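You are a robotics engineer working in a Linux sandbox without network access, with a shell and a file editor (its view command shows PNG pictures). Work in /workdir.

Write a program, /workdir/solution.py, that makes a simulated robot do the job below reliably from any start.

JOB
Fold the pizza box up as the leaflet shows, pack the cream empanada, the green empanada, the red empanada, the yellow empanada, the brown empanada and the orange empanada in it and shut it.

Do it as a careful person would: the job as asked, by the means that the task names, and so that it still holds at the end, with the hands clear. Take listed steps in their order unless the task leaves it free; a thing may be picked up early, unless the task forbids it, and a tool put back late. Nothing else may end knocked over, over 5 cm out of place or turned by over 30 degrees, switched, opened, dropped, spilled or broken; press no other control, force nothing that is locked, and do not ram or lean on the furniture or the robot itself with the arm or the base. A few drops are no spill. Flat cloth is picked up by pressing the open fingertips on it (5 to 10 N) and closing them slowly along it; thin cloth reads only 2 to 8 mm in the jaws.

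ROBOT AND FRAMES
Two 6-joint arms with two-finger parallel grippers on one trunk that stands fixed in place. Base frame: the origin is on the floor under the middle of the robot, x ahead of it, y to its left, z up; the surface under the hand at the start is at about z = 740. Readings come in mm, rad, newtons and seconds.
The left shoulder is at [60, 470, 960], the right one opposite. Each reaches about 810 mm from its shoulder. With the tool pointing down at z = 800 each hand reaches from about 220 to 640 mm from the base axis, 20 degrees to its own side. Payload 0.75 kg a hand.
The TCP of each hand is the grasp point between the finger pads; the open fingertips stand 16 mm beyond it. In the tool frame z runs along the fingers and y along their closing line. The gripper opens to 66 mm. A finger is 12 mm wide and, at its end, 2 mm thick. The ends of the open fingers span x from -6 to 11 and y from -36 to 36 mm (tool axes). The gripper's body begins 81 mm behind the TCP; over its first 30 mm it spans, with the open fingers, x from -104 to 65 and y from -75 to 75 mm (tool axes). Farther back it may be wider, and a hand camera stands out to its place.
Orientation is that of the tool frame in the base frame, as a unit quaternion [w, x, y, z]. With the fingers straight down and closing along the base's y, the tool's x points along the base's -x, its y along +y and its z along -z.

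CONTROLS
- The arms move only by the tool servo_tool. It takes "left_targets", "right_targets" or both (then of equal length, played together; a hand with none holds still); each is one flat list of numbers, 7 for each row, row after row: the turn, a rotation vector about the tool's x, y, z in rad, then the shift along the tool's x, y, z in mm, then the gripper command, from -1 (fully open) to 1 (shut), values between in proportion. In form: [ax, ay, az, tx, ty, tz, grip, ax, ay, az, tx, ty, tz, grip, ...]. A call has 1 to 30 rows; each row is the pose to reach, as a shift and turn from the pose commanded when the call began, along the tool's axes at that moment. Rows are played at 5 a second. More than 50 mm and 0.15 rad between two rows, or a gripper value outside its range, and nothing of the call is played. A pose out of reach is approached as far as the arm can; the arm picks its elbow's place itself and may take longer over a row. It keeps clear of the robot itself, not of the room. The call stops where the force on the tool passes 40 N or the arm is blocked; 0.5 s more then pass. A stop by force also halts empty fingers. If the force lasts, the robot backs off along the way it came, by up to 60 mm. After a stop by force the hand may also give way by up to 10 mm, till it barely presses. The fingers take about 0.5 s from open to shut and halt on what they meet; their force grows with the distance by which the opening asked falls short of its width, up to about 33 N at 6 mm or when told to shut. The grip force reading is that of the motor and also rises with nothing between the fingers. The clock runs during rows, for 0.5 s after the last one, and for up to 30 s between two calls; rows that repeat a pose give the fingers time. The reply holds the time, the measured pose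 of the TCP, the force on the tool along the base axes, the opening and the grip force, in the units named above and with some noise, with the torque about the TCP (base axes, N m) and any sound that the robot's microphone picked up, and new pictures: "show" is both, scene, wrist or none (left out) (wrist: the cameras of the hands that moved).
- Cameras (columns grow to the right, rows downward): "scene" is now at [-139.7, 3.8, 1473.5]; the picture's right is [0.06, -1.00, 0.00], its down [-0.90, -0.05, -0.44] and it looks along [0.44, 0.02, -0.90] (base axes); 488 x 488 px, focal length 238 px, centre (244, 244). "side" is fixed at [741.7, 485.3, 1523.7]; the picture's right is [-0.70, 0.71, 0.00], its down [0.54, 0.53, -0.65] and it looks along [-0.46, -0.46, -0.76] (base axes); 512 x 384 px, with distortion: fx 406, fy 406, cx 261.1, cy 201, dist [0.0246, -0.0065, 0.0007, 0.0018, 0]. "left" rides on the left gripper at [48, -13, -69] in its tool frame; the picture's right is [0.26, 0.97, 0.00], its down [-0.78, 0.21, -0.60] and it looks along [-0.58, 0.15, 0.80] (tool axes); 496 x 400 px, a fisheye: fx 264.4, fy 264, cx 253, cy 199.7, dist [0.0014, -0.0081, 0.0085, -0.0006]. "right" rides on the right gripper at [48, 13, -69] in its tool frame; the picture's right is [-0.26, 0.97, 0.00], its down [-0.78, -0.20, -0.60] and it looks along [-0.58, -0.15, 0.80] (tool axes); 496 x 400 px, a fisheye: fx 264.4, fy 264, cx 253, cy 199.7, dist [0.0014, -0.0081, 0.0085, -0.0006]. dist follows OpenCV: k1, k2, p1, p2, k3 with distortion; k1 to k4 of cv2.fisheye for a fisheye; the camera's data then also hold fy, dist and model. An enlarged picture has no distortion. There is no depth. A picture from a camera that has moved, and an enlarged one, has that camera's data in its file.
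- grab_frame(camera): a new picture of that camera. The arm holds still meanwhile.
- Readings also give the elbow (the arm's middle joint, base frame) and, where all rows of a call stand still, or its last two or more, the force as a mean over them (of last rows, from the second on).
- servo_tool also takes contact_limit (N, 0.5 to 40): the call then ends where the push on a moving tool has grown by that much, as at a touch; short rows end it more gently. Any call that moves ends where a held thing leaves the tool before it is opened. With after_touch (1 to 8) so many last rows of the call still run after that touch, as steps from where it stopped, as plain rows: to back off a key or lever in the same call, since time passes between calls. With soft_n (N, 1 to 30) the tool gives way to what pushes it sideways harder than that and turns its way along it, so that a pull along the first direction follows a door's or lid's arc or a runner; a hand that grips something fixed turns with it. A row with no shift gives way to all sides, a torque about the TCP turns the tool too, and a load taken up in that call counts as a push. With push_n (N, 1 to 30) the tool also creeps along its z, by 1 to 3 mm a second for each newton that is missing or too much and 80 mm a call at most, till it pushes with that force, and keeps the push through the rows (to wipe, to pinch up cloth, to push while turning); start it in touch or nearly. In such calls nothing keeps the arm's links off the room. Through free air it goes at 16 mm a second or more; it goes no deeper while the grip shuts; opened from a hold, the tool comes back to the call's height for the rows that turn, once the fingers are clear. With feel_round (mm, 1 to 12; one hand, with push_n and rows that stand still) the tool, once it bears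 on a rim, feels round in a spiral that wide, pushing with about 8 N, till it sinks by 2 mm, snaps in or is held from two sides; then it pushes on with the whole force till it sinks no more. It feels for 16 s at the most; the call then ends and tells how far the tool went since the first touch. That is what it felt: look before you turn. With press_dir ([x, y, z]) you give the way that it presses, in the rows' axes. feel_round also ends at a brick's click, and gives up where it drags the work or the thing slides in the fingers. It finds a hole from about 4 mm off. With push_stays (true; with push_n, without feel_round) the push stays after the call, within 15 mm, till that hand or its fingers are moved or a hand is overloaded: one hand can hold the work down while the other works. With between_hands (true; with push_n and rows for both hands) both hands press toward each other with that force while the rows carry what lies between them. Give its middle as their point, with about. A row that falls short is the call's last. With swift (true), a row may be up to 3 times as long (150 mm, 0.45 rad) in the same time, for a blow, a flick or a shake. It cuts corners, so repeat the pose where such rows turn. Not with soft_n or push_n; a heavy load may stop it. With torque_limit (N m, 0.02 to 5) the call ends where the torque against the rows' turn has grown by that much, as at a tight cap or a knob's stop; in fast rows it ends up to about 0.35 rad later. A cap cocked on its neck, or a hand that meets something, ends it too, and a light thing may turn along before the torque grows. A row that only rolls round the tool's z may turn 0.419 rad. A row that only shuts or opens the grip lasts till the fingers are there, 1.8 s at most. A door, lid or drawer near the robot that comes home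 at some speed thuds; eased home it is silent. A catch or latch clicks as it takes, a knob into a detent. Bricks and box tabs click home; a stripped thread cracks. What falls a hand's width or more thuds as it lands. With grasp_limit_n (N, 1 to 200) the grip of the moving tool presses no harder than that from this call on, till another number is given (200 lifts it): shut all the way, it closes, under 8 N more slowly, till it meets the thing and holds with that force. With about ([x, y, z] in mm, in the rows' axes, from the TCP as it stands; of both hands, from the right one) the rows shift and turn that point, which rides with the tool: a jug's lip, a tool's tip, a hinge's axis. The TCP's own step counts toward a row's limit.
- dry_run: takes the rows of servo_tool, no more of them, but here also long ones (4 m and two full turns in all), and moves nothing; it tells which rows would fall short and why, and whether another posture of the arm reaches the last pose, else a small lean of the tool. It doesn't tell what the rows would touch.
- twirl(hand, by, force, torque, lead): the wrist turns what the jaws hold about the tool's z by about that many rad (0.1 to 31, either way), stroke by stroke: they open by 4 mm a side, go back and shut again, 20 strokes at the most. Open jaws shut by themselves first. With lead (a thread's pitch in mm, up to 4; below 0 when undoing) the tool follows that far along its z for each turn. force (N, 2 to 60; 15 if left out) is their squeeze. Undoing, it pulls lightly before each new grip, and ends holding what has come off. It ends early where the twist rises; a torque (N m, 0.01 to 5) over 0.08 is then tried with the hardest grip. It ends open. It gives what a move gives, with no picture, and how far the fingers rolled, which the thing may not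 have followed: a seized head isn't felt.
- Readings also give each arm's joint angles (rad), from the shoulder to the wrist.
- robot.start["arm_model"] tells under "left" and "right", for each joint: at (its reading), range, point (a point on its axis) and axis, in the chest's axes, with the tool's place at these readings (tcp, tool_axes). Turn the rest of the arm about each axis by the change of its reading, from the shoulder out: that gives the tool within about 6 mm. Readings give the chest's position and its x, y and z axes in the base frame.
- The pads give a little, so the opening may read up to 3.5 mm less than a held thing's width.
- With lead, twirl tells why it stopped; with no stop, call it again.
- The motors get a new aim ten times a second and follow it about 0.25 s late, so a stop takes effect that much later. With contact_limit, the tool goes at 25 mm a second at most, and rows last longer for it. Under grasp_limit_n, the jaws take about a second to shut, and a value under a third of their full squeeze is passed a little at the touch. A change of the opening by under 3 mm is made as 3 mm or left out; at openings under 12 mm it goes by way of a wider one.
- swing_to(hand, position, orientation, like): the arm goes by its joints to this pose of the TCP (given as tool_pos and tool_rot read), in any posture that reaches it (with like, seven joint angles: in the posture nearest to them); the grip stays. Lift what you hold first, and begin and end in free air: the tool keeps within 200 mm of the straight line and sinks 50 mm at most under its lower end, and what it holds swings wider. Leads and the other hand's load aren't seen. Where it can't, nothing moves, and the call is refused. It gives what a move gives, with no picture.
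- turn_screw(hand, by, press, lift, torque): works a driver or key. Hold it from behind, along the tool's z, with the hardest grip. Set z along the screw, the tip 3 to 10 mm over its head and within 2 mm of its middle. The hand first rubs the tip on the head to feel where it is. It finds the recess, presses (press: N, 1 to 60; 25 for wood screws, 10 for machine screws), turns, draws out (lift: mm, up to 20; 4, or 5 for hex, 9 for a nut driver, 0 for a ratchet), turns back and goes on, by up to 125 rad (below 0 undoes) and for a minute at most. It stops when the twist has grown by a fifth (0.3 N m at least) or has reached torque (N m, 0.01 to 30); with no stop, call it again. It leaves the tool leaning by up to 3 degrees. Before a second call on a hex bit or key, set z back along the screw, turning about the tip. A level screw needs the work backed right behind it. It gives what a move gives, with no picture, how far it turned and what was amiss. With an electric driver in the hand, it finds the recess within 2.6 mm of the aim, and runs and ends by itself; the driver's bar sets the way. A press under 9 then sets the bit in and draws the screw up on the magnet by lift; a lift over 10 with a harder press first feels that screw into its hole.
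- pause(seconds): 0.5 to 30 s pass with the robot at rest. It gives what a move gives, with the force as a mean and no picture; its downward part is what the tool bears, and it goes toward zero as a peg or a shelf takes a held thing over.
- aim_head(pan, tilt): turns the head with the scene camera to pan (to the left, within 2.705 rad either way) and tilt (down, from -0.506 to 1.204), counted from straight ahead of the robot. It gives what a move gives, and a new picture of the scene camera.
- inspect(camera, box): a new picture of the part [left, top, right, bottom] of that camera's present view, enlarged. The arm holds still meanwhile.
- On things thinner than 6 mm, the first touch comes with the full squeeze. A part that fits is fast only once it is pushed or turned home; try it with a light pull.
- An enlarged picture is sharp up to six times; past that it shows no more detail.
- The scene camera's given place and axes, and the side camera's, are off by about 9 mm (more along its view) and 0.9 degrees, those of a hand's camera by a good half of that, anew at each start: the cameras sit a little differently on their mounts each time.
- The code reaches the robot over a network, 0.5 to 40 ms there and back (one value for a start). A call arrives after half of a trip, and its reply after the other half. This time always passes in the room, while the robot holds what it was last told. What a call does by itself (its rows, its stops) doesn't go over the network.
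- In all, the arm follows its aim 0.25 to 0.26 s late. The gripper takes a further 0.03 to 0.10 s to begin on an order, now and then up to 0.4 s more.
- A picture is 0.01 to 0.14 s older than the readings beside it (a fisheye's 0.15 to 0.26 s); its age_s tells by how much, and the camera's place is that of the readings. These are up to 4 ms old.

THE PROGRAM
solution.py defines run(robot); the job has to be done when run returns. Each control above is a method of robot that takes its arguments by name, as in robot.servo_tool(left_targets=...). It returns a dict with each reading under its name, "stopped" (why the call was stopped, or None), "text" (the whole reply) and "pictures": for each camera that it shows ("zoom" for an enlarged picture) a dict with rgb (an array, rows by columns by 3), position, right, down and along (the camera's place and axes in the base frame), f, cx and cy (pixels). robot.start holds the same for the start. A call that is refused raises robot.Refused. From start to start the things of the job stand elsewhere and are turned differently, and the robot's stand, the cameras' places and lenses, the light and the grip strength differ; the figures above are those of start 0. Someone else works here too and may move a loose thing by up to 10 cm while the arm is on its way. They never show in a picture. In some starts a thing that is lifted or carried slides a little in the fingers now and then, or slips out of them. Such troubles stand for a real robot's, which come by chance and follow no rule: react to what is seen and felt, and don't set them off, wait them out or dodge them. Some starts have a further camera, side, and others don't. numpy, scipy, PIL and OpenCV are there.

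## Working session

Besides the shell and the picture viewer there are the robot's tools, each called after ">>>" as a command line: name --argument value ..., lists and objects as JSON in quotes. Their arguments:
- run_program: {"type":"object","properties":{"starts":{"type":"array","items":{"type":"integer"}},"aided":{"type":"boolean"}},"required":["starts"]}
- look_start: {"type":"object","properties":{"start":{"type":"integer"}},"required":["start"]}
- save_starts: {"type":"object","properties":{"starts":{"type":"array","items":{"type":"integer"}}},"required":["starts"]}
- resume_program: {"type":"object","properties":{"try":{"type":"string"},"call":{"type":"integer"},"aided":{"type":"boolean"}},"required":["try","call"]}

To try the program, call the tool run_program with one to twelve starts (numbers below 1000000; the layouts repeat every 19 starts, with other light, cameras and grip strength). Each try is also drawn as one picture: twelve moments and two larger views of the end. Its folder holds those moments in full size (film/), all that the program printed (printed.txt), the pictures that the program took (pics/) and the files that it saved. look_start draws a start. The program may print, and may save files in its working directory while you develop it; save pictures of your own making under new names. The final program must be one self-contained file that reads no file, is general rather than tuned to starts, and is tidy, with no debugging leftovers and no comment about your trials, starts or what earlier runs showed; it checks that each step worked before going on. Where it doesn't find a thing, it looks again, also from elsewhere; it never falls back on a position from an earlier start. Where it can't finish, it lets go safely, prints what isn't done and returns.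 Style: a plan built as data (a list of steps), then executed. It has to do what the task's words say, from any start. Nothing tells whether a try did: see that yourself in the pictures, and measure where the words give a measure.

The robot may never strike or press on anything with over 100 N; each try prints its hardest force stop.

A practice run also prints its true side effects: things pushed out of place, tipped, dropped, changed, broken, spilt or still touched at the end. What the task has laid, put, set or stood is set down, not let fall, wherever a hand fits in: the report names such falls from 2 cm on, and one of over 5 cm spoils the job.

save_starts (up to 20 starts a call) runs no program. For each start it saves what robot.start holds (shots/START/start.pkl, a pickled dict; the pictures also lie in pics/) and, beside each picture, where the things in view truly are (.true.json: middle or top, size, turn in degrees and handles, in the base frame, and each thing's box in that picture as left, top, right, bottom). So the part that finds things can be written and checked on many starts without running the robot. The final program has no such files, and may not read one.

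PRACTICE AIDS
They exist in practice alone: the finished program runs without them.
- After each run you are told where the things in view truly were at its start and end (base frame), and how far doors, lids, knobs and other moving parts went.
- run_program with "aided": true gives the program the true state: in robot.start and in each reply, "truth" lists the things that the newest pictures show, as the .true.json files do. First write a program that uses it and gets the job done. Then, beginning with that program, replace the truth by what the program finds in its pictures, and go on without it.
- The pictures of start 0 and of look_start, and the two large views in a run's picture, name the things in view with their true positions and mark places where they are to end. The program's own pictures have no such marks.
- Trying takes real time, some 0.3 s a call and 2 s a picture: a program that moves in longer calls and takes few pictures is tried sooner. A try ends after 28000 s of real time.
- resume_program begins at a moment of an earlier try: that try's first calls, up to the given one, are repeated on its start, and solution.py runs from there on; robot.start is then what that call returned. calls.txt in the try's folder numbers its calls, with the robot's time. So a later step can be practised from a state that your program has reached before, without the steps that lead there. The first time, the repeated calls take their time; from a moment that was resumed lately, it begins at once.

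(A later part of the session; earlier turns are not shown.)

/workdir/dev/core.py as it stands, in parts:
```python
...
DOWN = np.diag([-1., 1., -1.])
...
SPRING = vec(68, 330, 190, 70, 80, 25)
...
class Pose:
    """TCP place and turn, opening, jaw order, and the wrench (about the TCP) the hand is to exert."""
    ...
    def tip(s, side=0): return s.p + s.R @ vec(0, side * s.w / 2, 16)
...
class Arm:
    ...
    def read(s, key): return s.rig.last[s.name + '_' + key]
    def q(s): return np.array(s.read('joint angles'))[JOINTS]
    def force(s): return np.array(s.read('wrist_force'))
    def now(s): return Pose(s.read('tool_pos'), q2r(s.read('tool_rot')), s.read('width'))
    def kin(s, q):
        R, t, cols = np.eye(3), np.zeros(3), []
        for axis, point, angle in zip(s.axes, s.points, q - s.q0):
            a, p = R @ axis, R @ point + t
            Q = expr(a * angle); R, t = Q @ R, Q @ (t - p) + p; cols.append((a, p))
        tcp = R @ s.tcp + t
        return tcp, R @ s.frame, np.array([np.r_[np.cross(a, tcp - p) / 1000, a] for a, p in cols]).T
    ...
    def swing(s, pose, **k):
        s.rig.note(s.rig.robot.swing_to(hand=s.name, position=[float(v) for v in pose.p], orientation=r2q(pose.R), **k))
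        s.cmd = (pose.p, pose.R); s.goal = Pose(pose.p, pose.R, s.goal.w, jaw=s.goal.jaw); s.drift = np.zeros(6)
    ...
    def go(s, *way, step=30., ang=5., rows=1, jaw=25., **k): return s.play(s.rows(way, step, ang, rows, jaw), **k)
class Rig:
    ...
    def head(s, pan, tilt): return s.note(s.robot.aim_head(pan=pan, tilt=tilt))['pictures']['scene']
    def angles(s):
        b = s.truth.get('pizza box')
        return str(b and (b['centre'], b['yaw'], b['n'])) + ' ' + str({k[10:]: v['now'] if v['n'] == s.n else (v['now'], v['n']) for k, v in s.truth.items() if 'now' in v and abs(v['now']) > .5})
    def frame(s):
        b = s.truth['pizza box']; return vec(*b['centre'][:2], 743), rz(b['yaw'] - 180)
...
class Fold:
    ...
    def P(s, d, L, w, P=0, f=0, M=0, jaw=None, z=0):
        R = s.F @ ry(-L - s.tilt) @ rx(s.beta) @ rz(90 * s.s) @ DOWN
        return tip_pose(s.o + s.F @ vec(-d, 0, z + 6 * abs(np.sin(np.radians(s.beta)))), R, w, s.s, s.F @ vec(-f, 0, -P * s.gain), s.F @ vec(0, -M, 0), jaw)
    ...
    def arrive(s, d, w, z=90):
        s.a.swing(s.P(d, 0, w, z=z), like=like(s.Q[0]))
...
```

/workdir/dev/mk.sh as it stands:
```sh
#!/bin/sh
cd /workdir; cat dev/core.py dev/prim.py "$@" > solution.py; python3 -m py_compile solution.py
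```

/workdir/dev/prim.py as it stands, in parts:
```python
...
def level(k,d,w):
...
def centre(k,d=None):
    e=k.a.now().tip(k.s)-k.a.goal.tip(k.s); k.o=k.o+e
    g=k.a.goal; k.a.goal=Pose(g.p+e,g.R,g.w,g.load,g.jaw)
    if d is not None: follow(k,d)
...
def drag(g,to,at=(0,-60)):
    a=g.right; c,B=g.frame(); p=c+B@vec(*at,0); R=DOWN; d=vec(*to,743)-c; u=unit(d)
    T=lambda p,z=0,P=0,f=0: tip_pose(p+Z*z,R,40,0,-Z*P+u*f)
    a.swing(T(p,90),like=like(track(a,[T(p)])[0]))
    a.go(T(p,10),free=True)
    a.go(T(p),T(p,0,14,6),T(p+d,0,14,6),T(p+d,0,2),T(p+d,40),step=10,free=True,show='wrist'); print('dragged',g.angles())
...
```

>>> run_program --starts '[4]' --aided true

```text
start 4: the program ran to its end; ended at 67 s after 59 calls; force stops 0; side effects: pz green broken; picture: runs/054_start4/film.png
truly, at the start (base frame, mm): pizza box middle [359.0, -200.0, 741.0], turned 179.0 degrees; empanada middle [427.0, 194.0, 754.0], turned -91.0 degrees; pizza box inside top [359.0, -201.0, 743.0], turned 179.0 degrees; empanada middle [436.0, 292.0, 754.0], turned -101.0 degrees; empanada middle [505.0, 187.0, 754.0], turned -98.0 degrees; empanada middle [514.0, 285.0, 754.0], turned -88.0 degrees; empanada middle [582.0, 179.0, 754.0], turned -90.0 degrees; empanada middle [592.0, 278.0, 754.0], turned -99.0 degrees; baking sheet middle [508.0, 236.0, 744.0], turned -95.0 degrees; pizza box front wall middle [360.0, -69.0, 741.0], turned to -0.0 degrees (shut 90.0, open 0.0); pizza box wall top middle [360.0, -42.0, 741.0], turned to 0.0 degrees (shut 90.0, open 0.0); pizza box inner wall middle [360.0, -15.0, 741.0], turned to 0.0 degrees (shut 90.0, open 0.0); pizza box right front ear middle [234.0, -66.0, 741.0], turned to -0.0 degrees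 (shut 90.0, open 0.0); pizza box left front ear middle [485.0, -69.0, 741.0], turned to -0.0 degrees (shut 90.0, open 0.0); pizza box right side middle [233.0, -199.0, 741.0], turned to 0.0 degrees (shut 90.0, open 0.0); pizza box left side middle [484.0, -201.0, 741.0], turned to 0.0 degrees (shut 90.0, open 0.0)
truly, at the end (base frame, mm): pizza box middle [359.0, -200.0, 741.0], turned 179.0 degrees; empanada middle [427.0, 194.0, 754.0], turned -91.0 degrees; pizza box inside top [359.0, -201.0, 743.0], turned 179.0 degrees; empanada middle [434.0, 289.0, 754.0], turned -104.0 degrees; empanada middle [505.0, 187.0, 754.0], turned -98.0 degrees; empanada middle [514.0, 285.0, 754.0], turned -88.0 degrees; empanada middle [582.0, 179.0, 754.0], turned -90.0 degrees; empanada middle [592.0, 277.0, 754.0], turned -99.0 degrees; baking sheet middle [508.0, 236.0, 744.0], turned -95.0 degrees; pizza box front wall middle [360.0, -69.0, 741.0], turned to -0.0 degrees (shut 90.0, open 0.0); pizza box wall top middle [360.0, -42.0, 741.0], turned to 0.0 degrees (shut 90.0, open 0.0); pizza box inner wall middle [360.0, -15.0, 741.0], turned to 0.0 degrees (shut 90.0, open 0.0); pizza box right front ear middle [234.0, -66.0, 741.0], turned to -0.0 degrees (shut 90.0, open 0.0); pizza box left front ear middle [485.0, -69.0, 741.0], turned to -0.0 degrees (shut 90.0, open 0.0); pizza box right side middle [233.0, -199.0, 741.0], turned to 0.0 degrees (shut 90.0, open 0.0); pizza box left side middle [484.0, -201.0, 741.0], turned to 0.0 degrees (shut 90.0, open 0.0)
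truly, parts that move: pizza box front wall turns from 90 (shut) to 0 (open) degrees: -0 at the start, -0 to -0 on the way, -0 at the end; pizza box wall top turns from 90 (shut) to 0 (open) degrees: 0 at the start, 0 to 0 on the way, 0 at the end; pizza box inner wall turns from 90 (shut) to 0 (open) degrees: 0 at the start, 0 to 0 on the way, 0 at the end; pizza box right front ear turns from 90 (shut) to 0 (open) degrees: -0 at the start, -0 to -0 on the way, -0 at the end; pizza box left front ear turns from 90 (shut) to 0 (open) degrees: -0 at the start, -0 to -0 on the way, -0 at the end; pizza box right side turns from 90 (shut) to 0 (open) degrees: 0 at the start, 0 to 0 on the way, 0 at the end; pizza box left side turns from 90 (shut) to 0 (open) degrees: 0 at the start, 0 to 0 on the way, 0 at the end
jaw 0.0 cap 200: dt 2.5 w 21.4 gf 21.9 > 20.2 19.7 > 20.2 19.0
jaw 0.0 cap 200: dt 2.5 w 18.6 gf 20.2 > 18.6 20.4 > 18.6 20.3
jaw 0.0 cap 200: dt 2.6 w 18.6 gf 20.3 > 18.6 20.8 > 18.6 20.2
jaw 18.6 cap None: dt 1.1 w 20.5 gf 7.5 > 20.5 7.8 > 20.5 8.1
jaw 15.6 cap None: dt 1.6 w 19.4 gf 13.0 > 19.4 13.0 > 19.4 12.7
jaw 12.6 cap None: dt 1.8 w 17.7 gf 14.3 > 17.9 15.6 > 17.9 14.7
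jaw 21.6 cap None: dt 1.1 w 21.8 gf 2.3 > 21.8 3.0
jaw 19.6 cap None: dt 0.7 w 20.7 gf 4.3 > 20.5 4.5
jaw 17.6 cap None: dt 0.7 w 19.6 gf 7.3 > 19.6 7.0
jaw 16.6 cap None: dt 1.2 w 19.1 gf 8.5 > 19.1 8.6
jaw 15.6 cap None: dt 1.3 w 18.7 gf 11.0 > 18.7 10.4
jaw 13.6 cap None: dt 1.2 w 18.2 gf 13.6 > 18.2 13.4
jaw 15.6 cap None: dt 0.7 w 18.7 gf 11.1 > 18.7 11.3
jaw 18.6 cap None: dt 1.2 w 20.5 gf 7.4 > 19.9 6.3
jaw 0.0 cap 14: dt 1.3 w 18.3 gf 13.0 > 18.3 13.2 > 18.3 12.6
jaw 0.0 cap 22: dt 1.3 w 16.2 gf 22.8 > 16.2 22.7 > 16.2 22.9 > 16.2 23.0
jaw 0.0 cap 22: dt 1.2 w 16.2 gf 23.3 > 16.1 22.4 > 16.1 23.0 > 16.1 22.7
jaw 12.6 cap 22: dt 1.5 w 16.9 gf 14.3 > 16.9 14.2 > 16.9 14.1 > 16.9 13.8
```

```bash
cd /workdir; cat > dev/t2.py <<'E'
KEY={'near':'right side','far':'left side','nwing':'right lid wing','fwing':'left lid wing','flap':'lid flap','inner':'inner wall'}
def attempt(g,name,along,sq,d,stick,end=42):
    k=Fold(g,name,along); a=k.a; P=k.P; n=k.len; w0=min(66,n+d+16); d0=d+7; a.stick=1
    if np.linalg.norm(a.now().p-k.P(d0,0,w0).p)>90: k.arrive(d0,w0,60)
    a.go(P(d0,0,w0,z=15),free=True,grasp_limit_n=200); level(k,d0,w0)
    L0=-np.degrees(3.4/(n+d))
    a.go(P(d0,-5,w0,z=3),P(d0,-3,w0,z=2),P(d0,-3,w0,10),step=4); centre(k)
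    a.go(P(d0,L0*n/w0,w0,9),P(d0,L0,n+d,9),rows=3); w=a.now().w; a.goal=P(d,L0,w,9); centre(k); a.stick=stick
    J=a.kin(a.q())[2]; K=np.linalg.inv(J@np.diag(1/SPRING)@J.T)[:3,:3]; K=k.F.T@K@k.F; c=K[2,0]/K[0,0]
    R=29; f=R*(.2 if c>0 else .3)
    out='%s c%.1f sq%g: w%.1f'%(name,c,sq,w)
    T=lambda t: P(d,L0+t,np.interp(t,(0,2,10),(w-1,w-2,n-3)),R*(1-max(0,t-22)*.008),f*(1-max(0,t-22)*.01),min(.4,t*.04),jaw=np.interp(t,(0,2,9),(w-4.5,n-5,n-sq)))
    S=lambda: P(d,L0,w,R,f,jaw=w)
    a.go(S(),rows=3); F=k.F.T@a.force(); out+=' F%.0f,%.0f'%(F[0],F[2])
    for _ in range(2):
        if abs(F[2]-28)>2.5: R+=np.clip(28-F[2],-6,8); a.go(S(),rows=2); F=k.F.T@a.force(); out+='>%.0f,%.0f'%(F[0],F[2])
    for rows in ([T(x) for x in (0,0,1,2,3.5,5)],[T(x) for x in (6,7.5,9,9,*np.arange(12,end+1,3))]):
        r=a.go(*rows,jaw=70,show='wrist'); w1=a.now().w; F=k.F.T@a.force(); e=k.F.T@(a.now().tip(k.s)-a.goal.tip(k.s))
        out+=' | %.1f w%.1f g%.0f F%.0f,%.0f e%.0f,%.1f'%(g.truth['pizza box '+KEY[name]]['now'],w1,a.read('finger_force'),F[0],F[2],e[0],e[2])
        ok=a.read('finger_force')>3 and not r['stopped']
        if not ok: break
    zz=k.F.T@a.now().R[:,2]; L=np.degrees(np.arctan2(zz[0],-zz[2])); a.goal=P(d,L,w1,10,jaw=a.goal.jaw); centre(k)
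    a.go(P(d,L,w1+6,4),P(d,L,w0,z=8),P(d,0,w0,z=50),jaw=8,free=True,show='wrist'); print(out,'=>',g.angles())
    return ok
def run(robot):
    g=Rig(robot)
    g.left.swing(Pose([330,400,1050],DOWN,66))
    drag(g,(430,-270))
    for name,along in (('far',-20),('near',0),('fwing',0),('nwing',0),('flap',0)):
        for sq in (11,12.5):
            if attempt(g,name,along,sq,2,.5): break
        g.head(-.5,1.1)
        if np.linalg.norm(g.frame()[0][:2]-(430,-265))>35: g.right.stick=1; drag(g,(435,-270))
E
dev/mk.sh dev/t2.py
```

```text
(no output)
```

>>> run_program --starts '[4]' --aided true

```text
start 4: the program ran to its end; ended at 163 s after 97 calls; force stops 0; side effects: none; picture: runs/055_start4/film.png
truly, at the start (base frame, mm): pizza box middle [359.0, -200.0, 741.0], turned 179.0 degrees; empanada middle [427.0, 194.0, 754.0], turned -91.0 degrees; pizza box inside top [359.0, -201.0, 743.0], turned 179.0 degrees; empanada middle [436.0, 292.0, 754.0], turned -101.0 degrees; empanada middle [505.0, 187.0, 754.0], turned -98.0 degrees; empanada middle [514.0, 285.0, 754.0], turned -88.0 degrees; empanada middle [582.0, 179.0, 754.0], turned -90.0 degrees; empanada middle [592.0, 278.0, 754.0], turned -99.0 degrees; baking sheet middle [508.0, 236.0, 744.0], turned -95.0 degrees; pizza box front wall middle [360.0, -69.0, 741.0], turned to -0.0 degrees (shut 90.0, open 0.0); pizza box wall top middle [360.0, -42.0, 741.0], turned to 0.0 degrees (shut 90.0, open 0.0); pizza box inner wall middle [360.0, -15.0, 741.0], turned to 0.0 degrees (shut 90.0, open 0.0); pizza box right front ear middle [234.0, -66.0, 741.0], turned to -0.0 degrees (shut 90.0, open 0.0); pizza box left front ear middle [485.0, -69.0, 741.0], turned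 to -0.0 degrees (shut 90.0, open 0.0); pizza box right side middle [233.0, -199.0, 741.0], turned to 0.0 degrees (shut 90.0, open 0.0); pizza box left side middle [484.0, -201.0, 741.0], turned to 0.0 degrees (shut 90.0, open 0.0)
truly, at the end (base frame, mm): pizza box middle [440.0, -266.0, 742.0], turned 180.0 degrees; empanada middle [427.0, 194.0, 754.0], turned -91.0 degrees; pizza box inside top [440.0, -268.0, 743.0], turned 180.0 degrees; empanada middle [436.0, 292.0, 754.0], turned -101.0 degrees; empanada middle [505.0, 187.0, 754.0], turned -98.0 degrees; empanada middle [514.0, 285.0, 754.0], turned -88.0 degrees; empanada middle [582.0, 179.0, 754.0], turned -90.0 degrees; empanada middle [592.0, 278.0, 754.0], turned -99.0 degrees; pizza box back wall middle [439.0, -397.0, 742.0], turned to 0.0 degrees (shut 90.0, open 0.0); pizza box right side middle [314.0, -266.0, 743.0], turned to 4.0 degrees (shut 90.0, open 0.0); pizza box right back ear middle [314.0, -396.0, 743.0], turned to 0.1 degrees (shut 90.0, open 0.0); pizza box left side middle [564.0, -266.0, 748.0], turned to 14.7 degrees (shut 90.0, open 0.0); pizza box left back ear middle [564.0, -396.0, 748.0], turned to 0.0 degrees (shut 90.0, open 0.0); pizza box lid middle [439.0, -522.0, 741.0], turned to -0.0 degrees (shut 90.0, open 0.0); pizza box front wall middle [440.0, -135.0, 742.0], turned to 0.0 degrees (shut 90.0, open 0.0); pizza box wall top middle [440.0, -108.0, 742.0], turned to 0.0 degrees (shut 90.0, open 0.0)
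truly, parts that move: pizza box front wall turns from 90 (shut) to 0 (open) degrees: -0 at the start, -0 to 0.3 on the way, 0 at the end; pizza box wall top turns from 90 (shut) to 0 (open) degrees: 0 at the start, 0 to 0 on the way, 0 at the end; pizza box inner wall turns from 90 (shut) to 0 (open) degrees: 0 at the start, 0 to 0 on the way, -0 at the end; pizza box right front ear turns from 90 (shut) to 0 (open) degrees: -0 at the start, -0 to -0 on the way, 0 at the end; pizza box left front ear turns from 90 (shut) to 0 (open) degrees: -0 at the start, -0 to -0 on the way, 0 at the end; pizza box right side turns from 90 (shut) to 0 (open) degrees: 0 at the start, 0 to 5.7 on the way, 4 at the end; pizza box left side turns from 90 (shut) to 0 (open) degrees: 0 at the start, 0 to 40.2 on the way, 14.7 at the end; pizza box back wall turns from 90 (shut) to 0 (open) degrees: -0 at the start, -0 to -0 on the way, 0 at the end
dragged [424.0, -253.0, 742.0] 0.0 
far c-0.1 sq11: w50.8 F7,20>11,30 | 3.2 w43.7 g7 F16,28 e1,-0.6 | 40.2 w43.6 g24 F9,26 e-1,5.1 => [407.0, -254.0, 742.0] 1.0 ls=15
near c0.4 sq11: w51.4 F6,24>7,30 | 5.7 w50.8 g23 F7,25 e-0,-0.7 | 0.6 w37.8 g0 F7,20 e1,-2.5 => [415.0, -249.0, 742.0] -1.0 ls=15'
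near c0.4 sq12.5: w53.0 F8,29 | 5.7 w49.4 g24 F6,24 e2,-0.3 | 1.0 w33.4 g0 F6,16 e6,-2.6 => [423.0, -248.0, 742.0] -2.0 rs=4 ls=15'
fwing c-0.2 sq11: w41.9 F7,18>7,26 | 4.7 w40.3 g23 F14,27 e-0,-0.6 | 41.4 w36.4 g22 F11,24 e3,1.7 => [424.0, -251.0, 742.0] -3.0 rs=4' ls=15 llw=16
nwing c0.2 sq11: w41.3 F2,20>-1,25>-1,26 | -0.0 w34.5 g5 F2,22 e-2,-0.9 | 0.0 w25.9 g0 F4,26 e-1,1.3 => [444.0, -253.0, 742.0] -2.0 rs=4 ls=15' llw=16
nwing c0.4 sq12.5: w43.6 F5,25>4,26 | 4.3 w36.1 g10 F11,28 e6,-0.2 | 5.8 w24.2 g0 F6,22 e4,2.5 => [442.0, -246.0, 742.0] 0.0 rs=4 ls=15' llw=16 rlw=7
flap c-0.4 sq11: w42.8 F9,16>11,23>10,28 | 0.0 w30.8 g0 F11,26 e4,-1.3 => [443.0, -239.0, 742.0] 0.0 rs=4' ls=15' llw=16 rlw=7
flap c-0.4 sq12.5: w44.1 F11,22>11,26 | 0.0 w31.5 g0 F12,24 e2,-0.9 => [442.0, -227.0, 742.0] 0.0 rs=4' ls=15' llw=16 rlw=7
dragged [440.0, -266.0, 742.0] 0.0 rs=4 ls=15 llw=16' rlw=7'
```

```bash
cd /workdir; ls; ls dev; cat dev/core.py
```

```text
__pycache__
dev
pics
runs
shots
solution.py
start0
tmp
core.py
e1.py
e10.py
e11.py
e12.py
e13.py
e2.py
e3.py
e4.py
e5.py
e6.py
e7.py
e8.py
e9.py
fit.py
fitlib.py
kin.py
lib0.py
m.py
mk.sh
p1.py
p2.py
p3.py
p4.py
p5.py
p6.py
p7.py
prim.py
t1.py
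t2.py
import numpy as np, pickle, cv2, time, os
from scipy.spatial.transform import Rotation as Rot
np.set_printoptions(precision=1, suppress=True, linewidth=170)
X, Y, Z = np.eye(3)
DOWN = np.diag([-1., 1., -1.])
def vec(*v): return np.array(v, float)
def unit(v): return np.asarray(v, float) / np.linalg.norm(v)
def expr(v): return Rot.from_rotvec(np.asarray(v, float)).as_matrix()
def logr(R): return Rot.from_matrix(R).as_rotvec()
def turn(axis, deg): return expr(unit(axis) * np.radians(deg))
def rx(d): return turn(X, d)
def ry(d): return turn(Y, d)
def rz(d): return turn(Z, d)
def q2r(q): return Rot.from_quat([q[1], q[2], q[3], q[0]]).as_matrix()
def r2q(R):
    q = Rot.from_matrix(R).as_quat(); return [float(q[3]), float(q[0]), float(q[1]), float(q[2])]
JOINTS = [0, 1, 3, 4, 5, 6]
SPRING = vec(68, 330, 190, 70, 80, 25)
STICK = vec(3.7, 11.3, 9.5, 5, 3, 8) / 1000
SAG = vec(0, 36, 20, 50, 45, 0) / 1000
NO_LOAD = np.zeros(6)
class Pose:
    """TCP place and turn, opening, jaw order, and the wrench (about the TCP) the hand is to exert."""
    def __init__(s, p, R, w, load=NO_LOAD, jaw=None):
        s.p, s.R, s.w, s.load = np.array(p, float), R, w, load
        s.jaw = w if jaw is None else jaw
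    def tip(s, side=0): return s.p + s.R @ vec(0, side * s.w / 2, 16)
def tip_pose(tip, R, w, side=0, force=(0, 0, 0), moment=(0, 0, 0), jaw=None):
    arm = R @ vec(0, side * w / 2, 16); force = np.array(force, float)
    return Pose(tip - arm, R, w, np.r_[force, np.cross(arm / 1000, force) + moment], jaw)
def blend(a, b, t):
    return Pose(a.p + (b.p - a.p) * t, a.R @ expr(logr(a.R.T @ b.R) * t), a.w + (b.w - a.w) * t, a.load + (b.load - a.load) * t, a.jaw + (b.jaw - a.jaw) * t)
class Arm:
    def __init__(s, rig, name):
        s.rig, s.name = rig, name
        m = rig.robot.start['arm_model'][name] if 'arm_model' in rig.robot.start else pickle.load(open('/workdir/shots/0/start.pkl', 'rb'))['arm_model'][name]
        chest = np.array(rig.robot.start['chest position'])
        s.axes = [unit(m['axis'][j]) for j in JOINTS]; s.points = [chest + m['point'][j] for j in JOINTS]
        s.q0 = np.array(m['at'])[JOINTS]; s.limits = np.array(m['range'])[JOINTS]
        s.tcp = chest + m['tcp']; s.frame = Rot.from_matrix(np.array(m['tool_axes']).T).as_matrix()
        s.drift = np.zeros(6); s.offset = np.zeros(6); s.stick = 1; s.goal = s.now(); s.sync()
    def read(s, key): return s.rig.last[s.name + '_' + key]
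    def q(s): return np.array(s.read('joint angles'))[JOINTS]
    def force(s): return np.array(s.read('wrist_force'))
    def now(s): return Pose(s.read('tool_pos'), q2r(s.read('tool_rot')), s.read('width'))
    def kin(s, q):
        R, t, cols = np.eye(3), np.zeros(3), []
        for axis, point, angle in zip(s.axes, s.points, q - s.q0):
            a, p = R @ axis, R @ point + t
            Q = expr(a * angle); R, t = Q @ R, Q @ (t - p) + p; cols.append((a, p))
        tcp = R @ s.tcp + t
        return tcp, R @ s.frame, np.array([np.r_[np.cross(a, tcp - p) / 1000, a] for a, p in cols]).T
    def solve(s, pose, q):
        for _ in range(30):
            p, R, J = s.kin(q); e = np.r_[(pose.p - p) / 1000, logr(pose.R @ R.T)]
            if np.abs(e).max() < 5e-5: break
            d = J.T @ np.linalg.solve(J @ J.T + 1e-6 * np.eye(6), e)
            q = q + d * min(1, .4 / np.abs(d).max())
        return q, J, np.abs(e).max() < 1e-3
    def sync(s):
        now = s.now(); s.cmd = (now.p + s.offset[:3] * 1000, expr(s.offset[3:]) @ now.R)
    def swing(s, pose, **k):
        s.rig.note(s.rig.robot.swing_to(hand=s.name, position=[float(v) for v in pose.p], orientation=r2q(pose.R), **k))
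        s.cmd = (pose.p, pose.R); s.goal = Pose(pose.p, pose.R, s.goal.w, jaw=s.goal.jaw); s.drift = np.zeros(6)
    def orders(s, poses):
        q = s.solve(s.goal, s.q())[0]; out = []; last = Pose(*s.cmd, s.goal.w, jaw=s.goal.jaw)
        for pose in poses:
            q1, J, _ = s.solve(pose, q)
            s.drift = np.clip(s.drift + (q1 - q) / .002, -1, 1); q = q1
            s.offset = J @ (STICK * s.stick * s.drift + SAG * J[2] + J.T @ pose.load / SPRING)
            order = Pose(pose.p + s.offset[:3] * 1000, expr(s.offset[3:]) @ pose.R, pose.w, jaw=pose.jaw)
            n = 1 + int(max(np.linalg.norm(order.p - last.p) / 48, np.linalg.norm(logr(last.R.T @ order.R)) / .145))
            out += [(blend(last, order, (i + 1) / n), pose) for i in range(n)]; last = order
        return out
    def flat(s, orders):
        p0, R0 = s.cmd
        return [float(v) for o, _ in orders for v in (*logr(R0.T @ o.R), *(R0.T @ (o.p - p0)), np.clip(1 - o.jaw / 33, -1, 1))]
    def play(s, poses, free=False, **k):
        orders = s.orders(poses)
        for i in range(0, len(orders), 30):
            r = s.rig.note(s.rig.robot.servo_tool(**{s.name + '_targets': s.flat(orders[i:i + 30])}, **k))
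            o, pose = orders[i:i + 30][-1]; s.cmd, s.goal = (o.p, o.R), pose
            if 'commanded pose is now the measured' in r['text']:
                s.offset = np.zeros(6); s.sync(); s.goal = s.now(); s.goal.jaw = pose.jaw
            elif 'out of reach' in r['text']: s.offset = np.zeros(6); s.sync(); s.goal = s.now(); s.goal.jaw = pose.jaw
            if r['stopped']: return r
        if free: s.sync()
        return r
    def rows(s, way, step=30., ang=5., rows=1, jaw=25.):
        out, a = [], s.goal
        for b in way:
            n = int(np.ceil(max(rows, np.linalg.norm(b.p - a.p) / step, np.degrees(np.linalg.norm(logr(a.R.T @ b.R))) / ang, abs(b.jaw - a.jaw) / jaw, np.linalg.norm(b.load - a.load) / 10)))
            out += [blend(a, b, (i + 1) / n) for i in range(n)]; a = b
        return out
    def go(s, *way, step=30., ang=5., rows=1, jaw=25., **k): return s.play(s.rows(way, step, ang, rows, jaw), **k)
class Rig:
    def __init__(s, robot):
        s.robot = robot; s.last = robot.start; s.n = -1; s.truth = {}; s.note(robot.start)
        s.left, s.right = Arm(s, 'left'), Arm(s, 'right')
    def note(s, r):
        s.n += 1
        if 'right_tool_pos' in r:
            s.last = r
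            for l in r['text'].split('\n'):
                if s.n and not l.startswith(('time:', 'left_', 'right_', 'chest', 'head pan', 'right joints allow', 'left joints allow', 'stops so far')): print(f'  [{s.n}]', l[:170])
        for t in r.get('truth') or []: s.truth[t['name']] = dict(t, n=s.n)
        return r
    def save(s):
        pickle.dump((s.n, s.truth, [(a.cmd, a.drift, a.offset, vars(a.goal)) for a in (s.left, s.right)]), open(f'state_{s.n}.pkl', 'wb'))
    def load(s, f):
        s.n, s.truth, A = pickle.load(open(f, 'rb'))
        for a, (a.cmd, a.drift, a.offset, g) in zip((s.left, s.right), A): a.goal = Pose(g['p'], g['R'], g['w'], g['load'], g['jaw'])
    def grab(s, cam): return s.note(s.robot.grab_frame(camera=cam))['pictures'][cam]
    def head(s, pan, tilt): return s.note(s.robot.aim_head(pan=pan, tilt=tilt))['pictures']['scene']
    def angles(s):
        b = s.truth.get('pizza box')
        return str(b and (b['centre'], b['yaw'], b['n'])) + ' ' + str({k[10:]: v['now'] if v['n'] == s.n else (v['now'], v['n']) for k, v in s.truth.items() if 'now' in v and abs(v['now']) > .5})
    def frame(s):
        b = s.truth['pizza box']; return vec(*b['centre'][:2], 743), rz(b['yaw'] - 180)
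def track(a, poses):
    p = poses[0].p; sh = a.points[0]
    q = vec(np.arctan2(p[1] - sh[1], p[0] - sh[0]), .3, 1.4, 0, 1.4, 0)
    d = a.kin(q)[1].T @ poses[0].R; q[5] = np.arctan2(d[1, 0], d[0, 0]); Q = []
    for po in poses:
        q, J, ok = a.solve(po, q)
        if not ok: return None
        Q.append(q)
    Q = np.array(Q); Q[:, 5] -= 2 * np.pi * np.round((Q[:, 5].max() + Q[:, 5].min()) / 4 / np.pi)
    return Q
def ease(a, Q):
    if Q is None: return -9
    return min((Q - a.limits[:, 0]).min(), (a.limits[:, 1] - Q).min(), np.abs(Q[:, 4]).min())
def like(q): return [float(v) for v in np.insert(q, 2, 0)]
HINGE = {'far': (101.4, 0, 0, 48), 'near': (-101.4, 0, 180, 48), 'fwing': (97, -270, 0, 40), 'nwing': (-97, -270, 180, 40), 'flap': (0, -358, -90, 40), 'inner': (0, 154.7, 90, 52.6), 'front': (0, 106.6, 90, 48)}
class Fold:
    def __init__(s, g, name, along=0, lean=46):
        s.g, s.a, s.name, s.along = g, g.right, name, along; s.tilt = 0; s.gain = 1; s.place(); best = None
        for s.s in (1, -1):
            for s.beta in (0, 10, -10, 20, -20):
                Q = track(s.a, [s.P(0, L, 46) for L in np.arange(-3, lean + 1, 3)])
                score = min(ease(s.a, Q), .35) - abs(s.beta) * .003 + .01 * ease(s.a, Q)
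                if best is None or score > best[0]: best = score, s.s, s.beta, Q
        _, s.s, s.beta, s.Q = best
    def place(s):
        c, B = s.g.frame(); x, y, yaw, s.len = HINGE[s.name]; s.F = B @ rz(yaw); s.o = c + B @ vec(x, y, 0) + s.F @ vec(0, s.along, 0)
    def P(s, d, L, w, P=0, f=0, M=0, jaw=None, z=0):
        R = s.F @ ry(-L - s.tilt) @ rx(s.beta) @ rz(90 * s.s) @ DOWN
        return tip_pose(s.o + s.F @ vec(-d, 0, z + 6 * abs(np.sin(np.radians(s.beta)))), R, w, s.s, s.F @ vec(-f, 0, -P * s.gain), s.F @ vec(0, -M, 0), jaw)
    def rep(s, tag):
        c, B = s.g.frame(); x, y, yaw, _ = HINGE[s.name]; F = B @ rz(yaw); o = c + B @ vec(x, y, 0); n = s.a.now(); zz = F.T @ n.R[:, 2]
        print(s.g.n, tag, 'in', F.T @ (n.tip(s.s) - o), 'out', (F.T @ (n.tip(-s.s) - o))[::2], 'L %.0f' % np.degrees(np.arctan2(zz[0], -zz[2])), 'F', F.T @ s.a.force(), 'M %.2f' % (F.T @ s.a.read('moment'))[1], 'w', n.w, 'gf', s.a.read('finger_force'), s.g.angles())
    def arrive(s, d, w, z=90):
        s.a.swing(s.P(d, 0, w, z=z), like=like(s.Q[0]))
def brief(s):
    b = s.truth.get('pizza box'); ab = lambda k: ''.join(w[0] for w in k[10:].split()) if k[10:] != 'lid' else 'lid'
    return '%s %s%s ' % (b['centre'], (b['yaw']) % 360 - 180, '' if b['n'] == s.n else '(old)') + ' '.join('%s=%.0f%s' % (ab(k), v['now'], '' if v['n'] == s.n else "'") for k, v in s.truth.items() if 'now' in v and abs(v['now']) > 2)
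Rig.angles = brief
```

```bash
cd /workdir; cat dev/prim.py; echo ------; cat dev/t2.py; echo -----; cat dev/mk.sh; cat dev/m.py
```

```text
sind=lambda d: np.sin(np.radians(d)); cosd=lambda d: np.cos(np.radians(d))
VERB=True
def follow(k,d=0):
    n=k.a.now(); e=k.F.T@(n.tip(k.s)-k.o); k.o=k.o+k.F@vec(e[0]+d,0,0)
def span(n,d,s,L): return d*cosd(L)+np.sqrt(max(n*n-(s+d*sind(L))**2,0))
def level(k,d,w):
    a=k.a; P=k.P; zs=[]; up=6*abs(sind(k.beta))
    for side,L in ((1,5),(-1,-10)):
        def T(z,f=0):
            p=P(d,L,w); s=k.s*side; t=p.tip(s); t[2]=k.o[2]+up+z+(side-1)*1.5
            return tip_pose(t,p.R,w,s,(0,0,-f))
        z=0; way=[T(7)]
        for _ in range(6):
            a.go(*way,T(z,13),step=5,ang=8); way=[]; m=a.now().tip(k.s*side)[2]-k.o[2]-up-(side-1)*1.5; f=a.force()[2]
            if f>8: break
            z-=2.5
        zs.append(m)
        if side==1: k.o=k.o+Z*m; zs[0]=0
    k.tilt+=np.degrees((zs[1]-zs[0])/w)
def centre(k,d=None):
    e=k.a.now().tip(k.s)-k.a.goal.tip(k.s); k.o=k.o+e
    g=k.a.goal; k.a.goal=Pose(g.p+e,g.R,g.w,g.load,g.jaw)
    if d is not None: follow(k,d)
RR=24; FF=8
def stroke(k,d,rest,w0,pics):
    """inner tip is down at d; pinch the edge and roll; gives the angle reached while the edge was held"""
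    a=k.a; P=k.P; n=k.len; g=k.g; s=n*sind(rest); w=span(n,d,s,0)-1; L0=0
    if rest<8:
        L0=-np.degrees(3/n)
        a.go(P(d,L0*n/w0,w0,7),P(d,L0,n,7,jaw=n-1),rows=3,grasp_limit_n=200); d=1; w=a.now().w; a.goal=P(d,L0,w,7); centre(k); k.rep('gauge')
        plan=((1.5,10),(7,15),(14,20),(30,21),(47,16))
    else: plan=((0,10),(20,18),(45,16))
    best=0; t0=0
    for t,grip in plan:
        W=lambda t: span(n,d,s,t)-span(n,d,s,0)+w-grip*.08
        T=lambda t: P(d,L0+t,W(t),RR,FF-max(0,t-25)*.2,min(.5,t*.04),jaw=0)
        a.go(*[T(t0)]*3,*[T(x) for x in np.linspace(t0,t,int((t-t0)/3)+2)[1:]],jaw=70,grasp_limit_n=grip/g.grip,show=pics); k.rep('roll'); t0=t
        if a.now().w<W(t)-12: break
        w+=a.now().w-W(t); a.goal=T(t)
        if t>14: g.grip=float(np.clip(g.grip*a.read('finger_force')/grip,.75,1.1)) if grip>20 else g.grip
        best=t+np.degrees(np.arcsin(min(1,(s+d*sind(t))/n))); centre(k)
    follow(k,d)
    return best,d
def raise_flap(g, name, along=0, end=155, pics='wrist'):
    k=Fold(g,name,along); a=k.a; P=k.P; n=k.len; d=9; w=min(66,n+19); top=0
    k.arrive(d,w)
    a.go(P(d,0,w,z=15),free=True)
    level(k,d,w)
    a.go(P(d,-5,w,z=3),P(d,-2.5,w,z=2),P(d,-2.5,w,8),step=4); centre(k)
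    for i in range(4):
        rest=max(0,.5*(top-7)); got,d=stroke(k,d,rest,w,pics); top=max(top,got); print('   top %.0f d %.1f gain %.2f'%(top,d,k.gain)); g.save()
        if top<20: raise SystemExit
        L=np.degrees(np.arccos(-a.goal.R[2,2]/cosd(k.beta)).clip(0,9))-k.tilt; w1=a.now().w; w=n+10
        a.go(P(d,L,w1,14,jaw=w1),jaw=70,grasp_limit_n=200); a.go(P(d,L,min(w,w1+8),14),P(d,min(L,20),w,12),P(d,0,w,10),jaw=6)
        if top>72: break
    else: raise SystemExit
    d3=66-n*cosd(36)-1 if n>45 else 31; w0=66
    a.go(P(d,0,w0),P(d,0,w0,z=4),P(d3,0,w0,z=4),P(d3,0,w0),P(d3,0,w0,22),step=8,show=pics); k.rep('back'); centre(k)
    way=[]
    for t in np.linspace(0,1,21):
        th=38+(end-38)*t; L=42*min(1,t*1.8)
        w=d3*cosd(L)+n*cosd(th-L) if th-L<90 else d3*sind(th)/sind(th-L)
        way.append(P(d3,L,w+2*(th>80),22,6))
    a.go(*way[:12],show=pics); k.rep('curl')
    a.go(*way[12:],show=pics); k.rep('flat'); follow(k,d3)
    a.go(P(d3,42,50,12),P(d3,10,60,12),P(d3,0,60),P(d3,0,60,z=60),jaw=6,free=True,show='wrist'); k.rep('up'); g.save()
def drag(g,to,at=(0,-60)):
    a=g.right; c,B=g.frame(); p=c+B@vec(*at,0); R=DOWN; d=vec(*to,743)-c; u=unit(d)
    T=lambda p,z=0,P=0,f=0: tip_pose(p+Z*z,R,40,0,-Z*P+u*f)
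    a.swing(T(p,90),like=like(track(a,[T(p)])[0]))
    a.go(T(p,10),free=True)
    a.go(T(p),T(p,0,14,6),T(p+d,0,14,6),T(p+d,0,2),T(p+d,40),step=10,free=True,show='wrist'); print('dragged',g.angles())
Rig.grip=.9
------
KEY={'near':'right side','far':'left side','nwing':'right lid wing','fwing':'left lid wing','flap':'lid flap','inner':'inner wall'}
def attempt(g,name,along,sq,d,stick,end=42):
    k=Fold(g,name,along); a=k.a; P=k.P; n=k.len; w0=min(66,n+d+16); d0=d+7; a.stick=1
    if np.linalg.norm(a.now().p-k.P(d0,0,w0).p)>90: k.arrive(d0,w0,60)
    a.go(P(d0,0,w0,z=15),free=True,grasp_limit_n=200); level(k,d0,w0)
    L0=-np.degrees(3.4/(n+d))
    a.go(P(d0,-5,w0,z=3),P(d0,-3,w0,z=2),P(d0,-3,w0,10),step=4); centre(k)
    a.go(P(d0,L0*n/w0,w0,9),P(d0,L0,n+d,9),rows=3); w=a.now().w; a.goal=P(d,L0,w,9); centre(k); a.stick=stick
    J=a.kin(a.q())[2]; K=np.linalg.inv(J@np.diag(1/SPRING)@J.T)[:3,:3]; K=k.F.T@K@k.F; c=K[2,0]/K[0,0]
    R=29; f=R*(.2 if c>0 else .3)
    out='%s c%.1f sq%g: w%.1f'%(name,c,sq,w)
    T=lambda t: P(d,L0+t,np.interp(t,(0,2,10),(w-1,w-2,n-3)),R*(1-max(0,t-22)*.008),f*(1-max(0,t-22)*.01),min(.4,t*.04),jaw=np.interp(t,(0,2,9),(w-4.5,n-5,n-sq)))
    S=lambda: P(d,L0,w,R,f,jaw=w)
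    a.go(S(),rows=3); F=k.F.T@a.force(); out+=' F%.0f,%.0f'%(F[0],F[2])
    for _ in range(2):
        if abs(F[2]-28)>2.5: R+=np.clip(28-F[2],-6,8); a.go(S(),rows=2); F=k.F.T@a.force(); out+='>%.0f,%.0f'%(F[0],F[2])
    for rows in ([T(x) for x in (0,0,1,2,3.5,5)],[T(x) for x in (6,7.5,9,9,*np.arange(12,end+1,3))]):
        r=a.go(*rows,jaw=70,show='wrist'); w1=a.now().w; F=k.F.T@a.force(); e=k.F.T@(a.now().tip(k.s)-a.goal.tip(k.s))
        out+=' | %.1f w%.1f g%.0f F%.0f,%.0f e%.0f,%.1f'%(g.truth['pizza box '+KEY[name]]['now'],w1,a.read('finger_force'),F[0],F[2],e[0],e[2])
        ok=a.read('finger_force')>3 and not r['stopped']
        if not ok: break
    zz=k.F.T@a.now().R[:,2]; L=np.degrees(np.arctan2(zz[0],-zz[2])); a.goal=P(d,L,w1,10,jaw=a.goal.jaw); centre(k)
    a.go(P(d,L,w1+6,4),P(d,L,w0,z=8),P(d,0,w0,z=50),jaw=8,free=True,show='wrist'); print(out,'=>',g.angles())
    return ok
def run(robot):
    g=Rig(robot)
    g.left.swing(Pose([330,400,1050],DOWN,66))
    drag(g,(430,-270))
    for name,along in (('far',-20),('near',0),('fwing',0),('nwing',0),('flap',0)):
        for sq in (11,12.5):
            if attempt(g,name,along,sq,2,.5): break
        g.head(-.5,1.1)
        if np.linalg.norm(g.frame()[0][:2]-(430,-265))>35: g.right.stick=1; drag(g,(435,-270))
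-----
#!/bin/sh
cd /workdir; cat dev/core.py dev/prim.py "$@" > solution.py; python3 -m py_compile solution.py
#!/usr/bin/env python3
"""m.py RUN [cols] name name ... -> tmp/m.png montage"""
import sys,glob,os,numpy as np
from PIL import Image,ImageDraw
a=sys.argv[1:]
run=sorted(glob.glob(f'/workdir/runs/{a[0]}*'))[-1] if a[0]!='last' else sorted(glob.glob('/workdir/runs/*'))[-1]
cols=int(a[1]); S=int(a[2]); fs=[]
for n in a[3:]:
    fs+=sorted(glob.glob(f'{run}/pics/{n}*.png')) or sorted(glob.glob(f'{run}/{n}'))
rows=(len(fs)+cols-1)//cols
M=Image.new('RGB',(cols*S,rows*S))
for i,f in enumerate(fs):
    im=Image.open(f).convert('RGB'); k=S/max(im.size); im=im.resize((int(im.width*k),int(im.height*k)),Image.LANCZOS)
    ImageDraw.Draw(im).text((3,3),os.path.basename(f)[:-4],fill=(255,0,255))
    M.paste(im,((i%cols)*S,(i//cols)*S))
M.save('/workdir/tmp/m.png'); print(run,len(fs))
```

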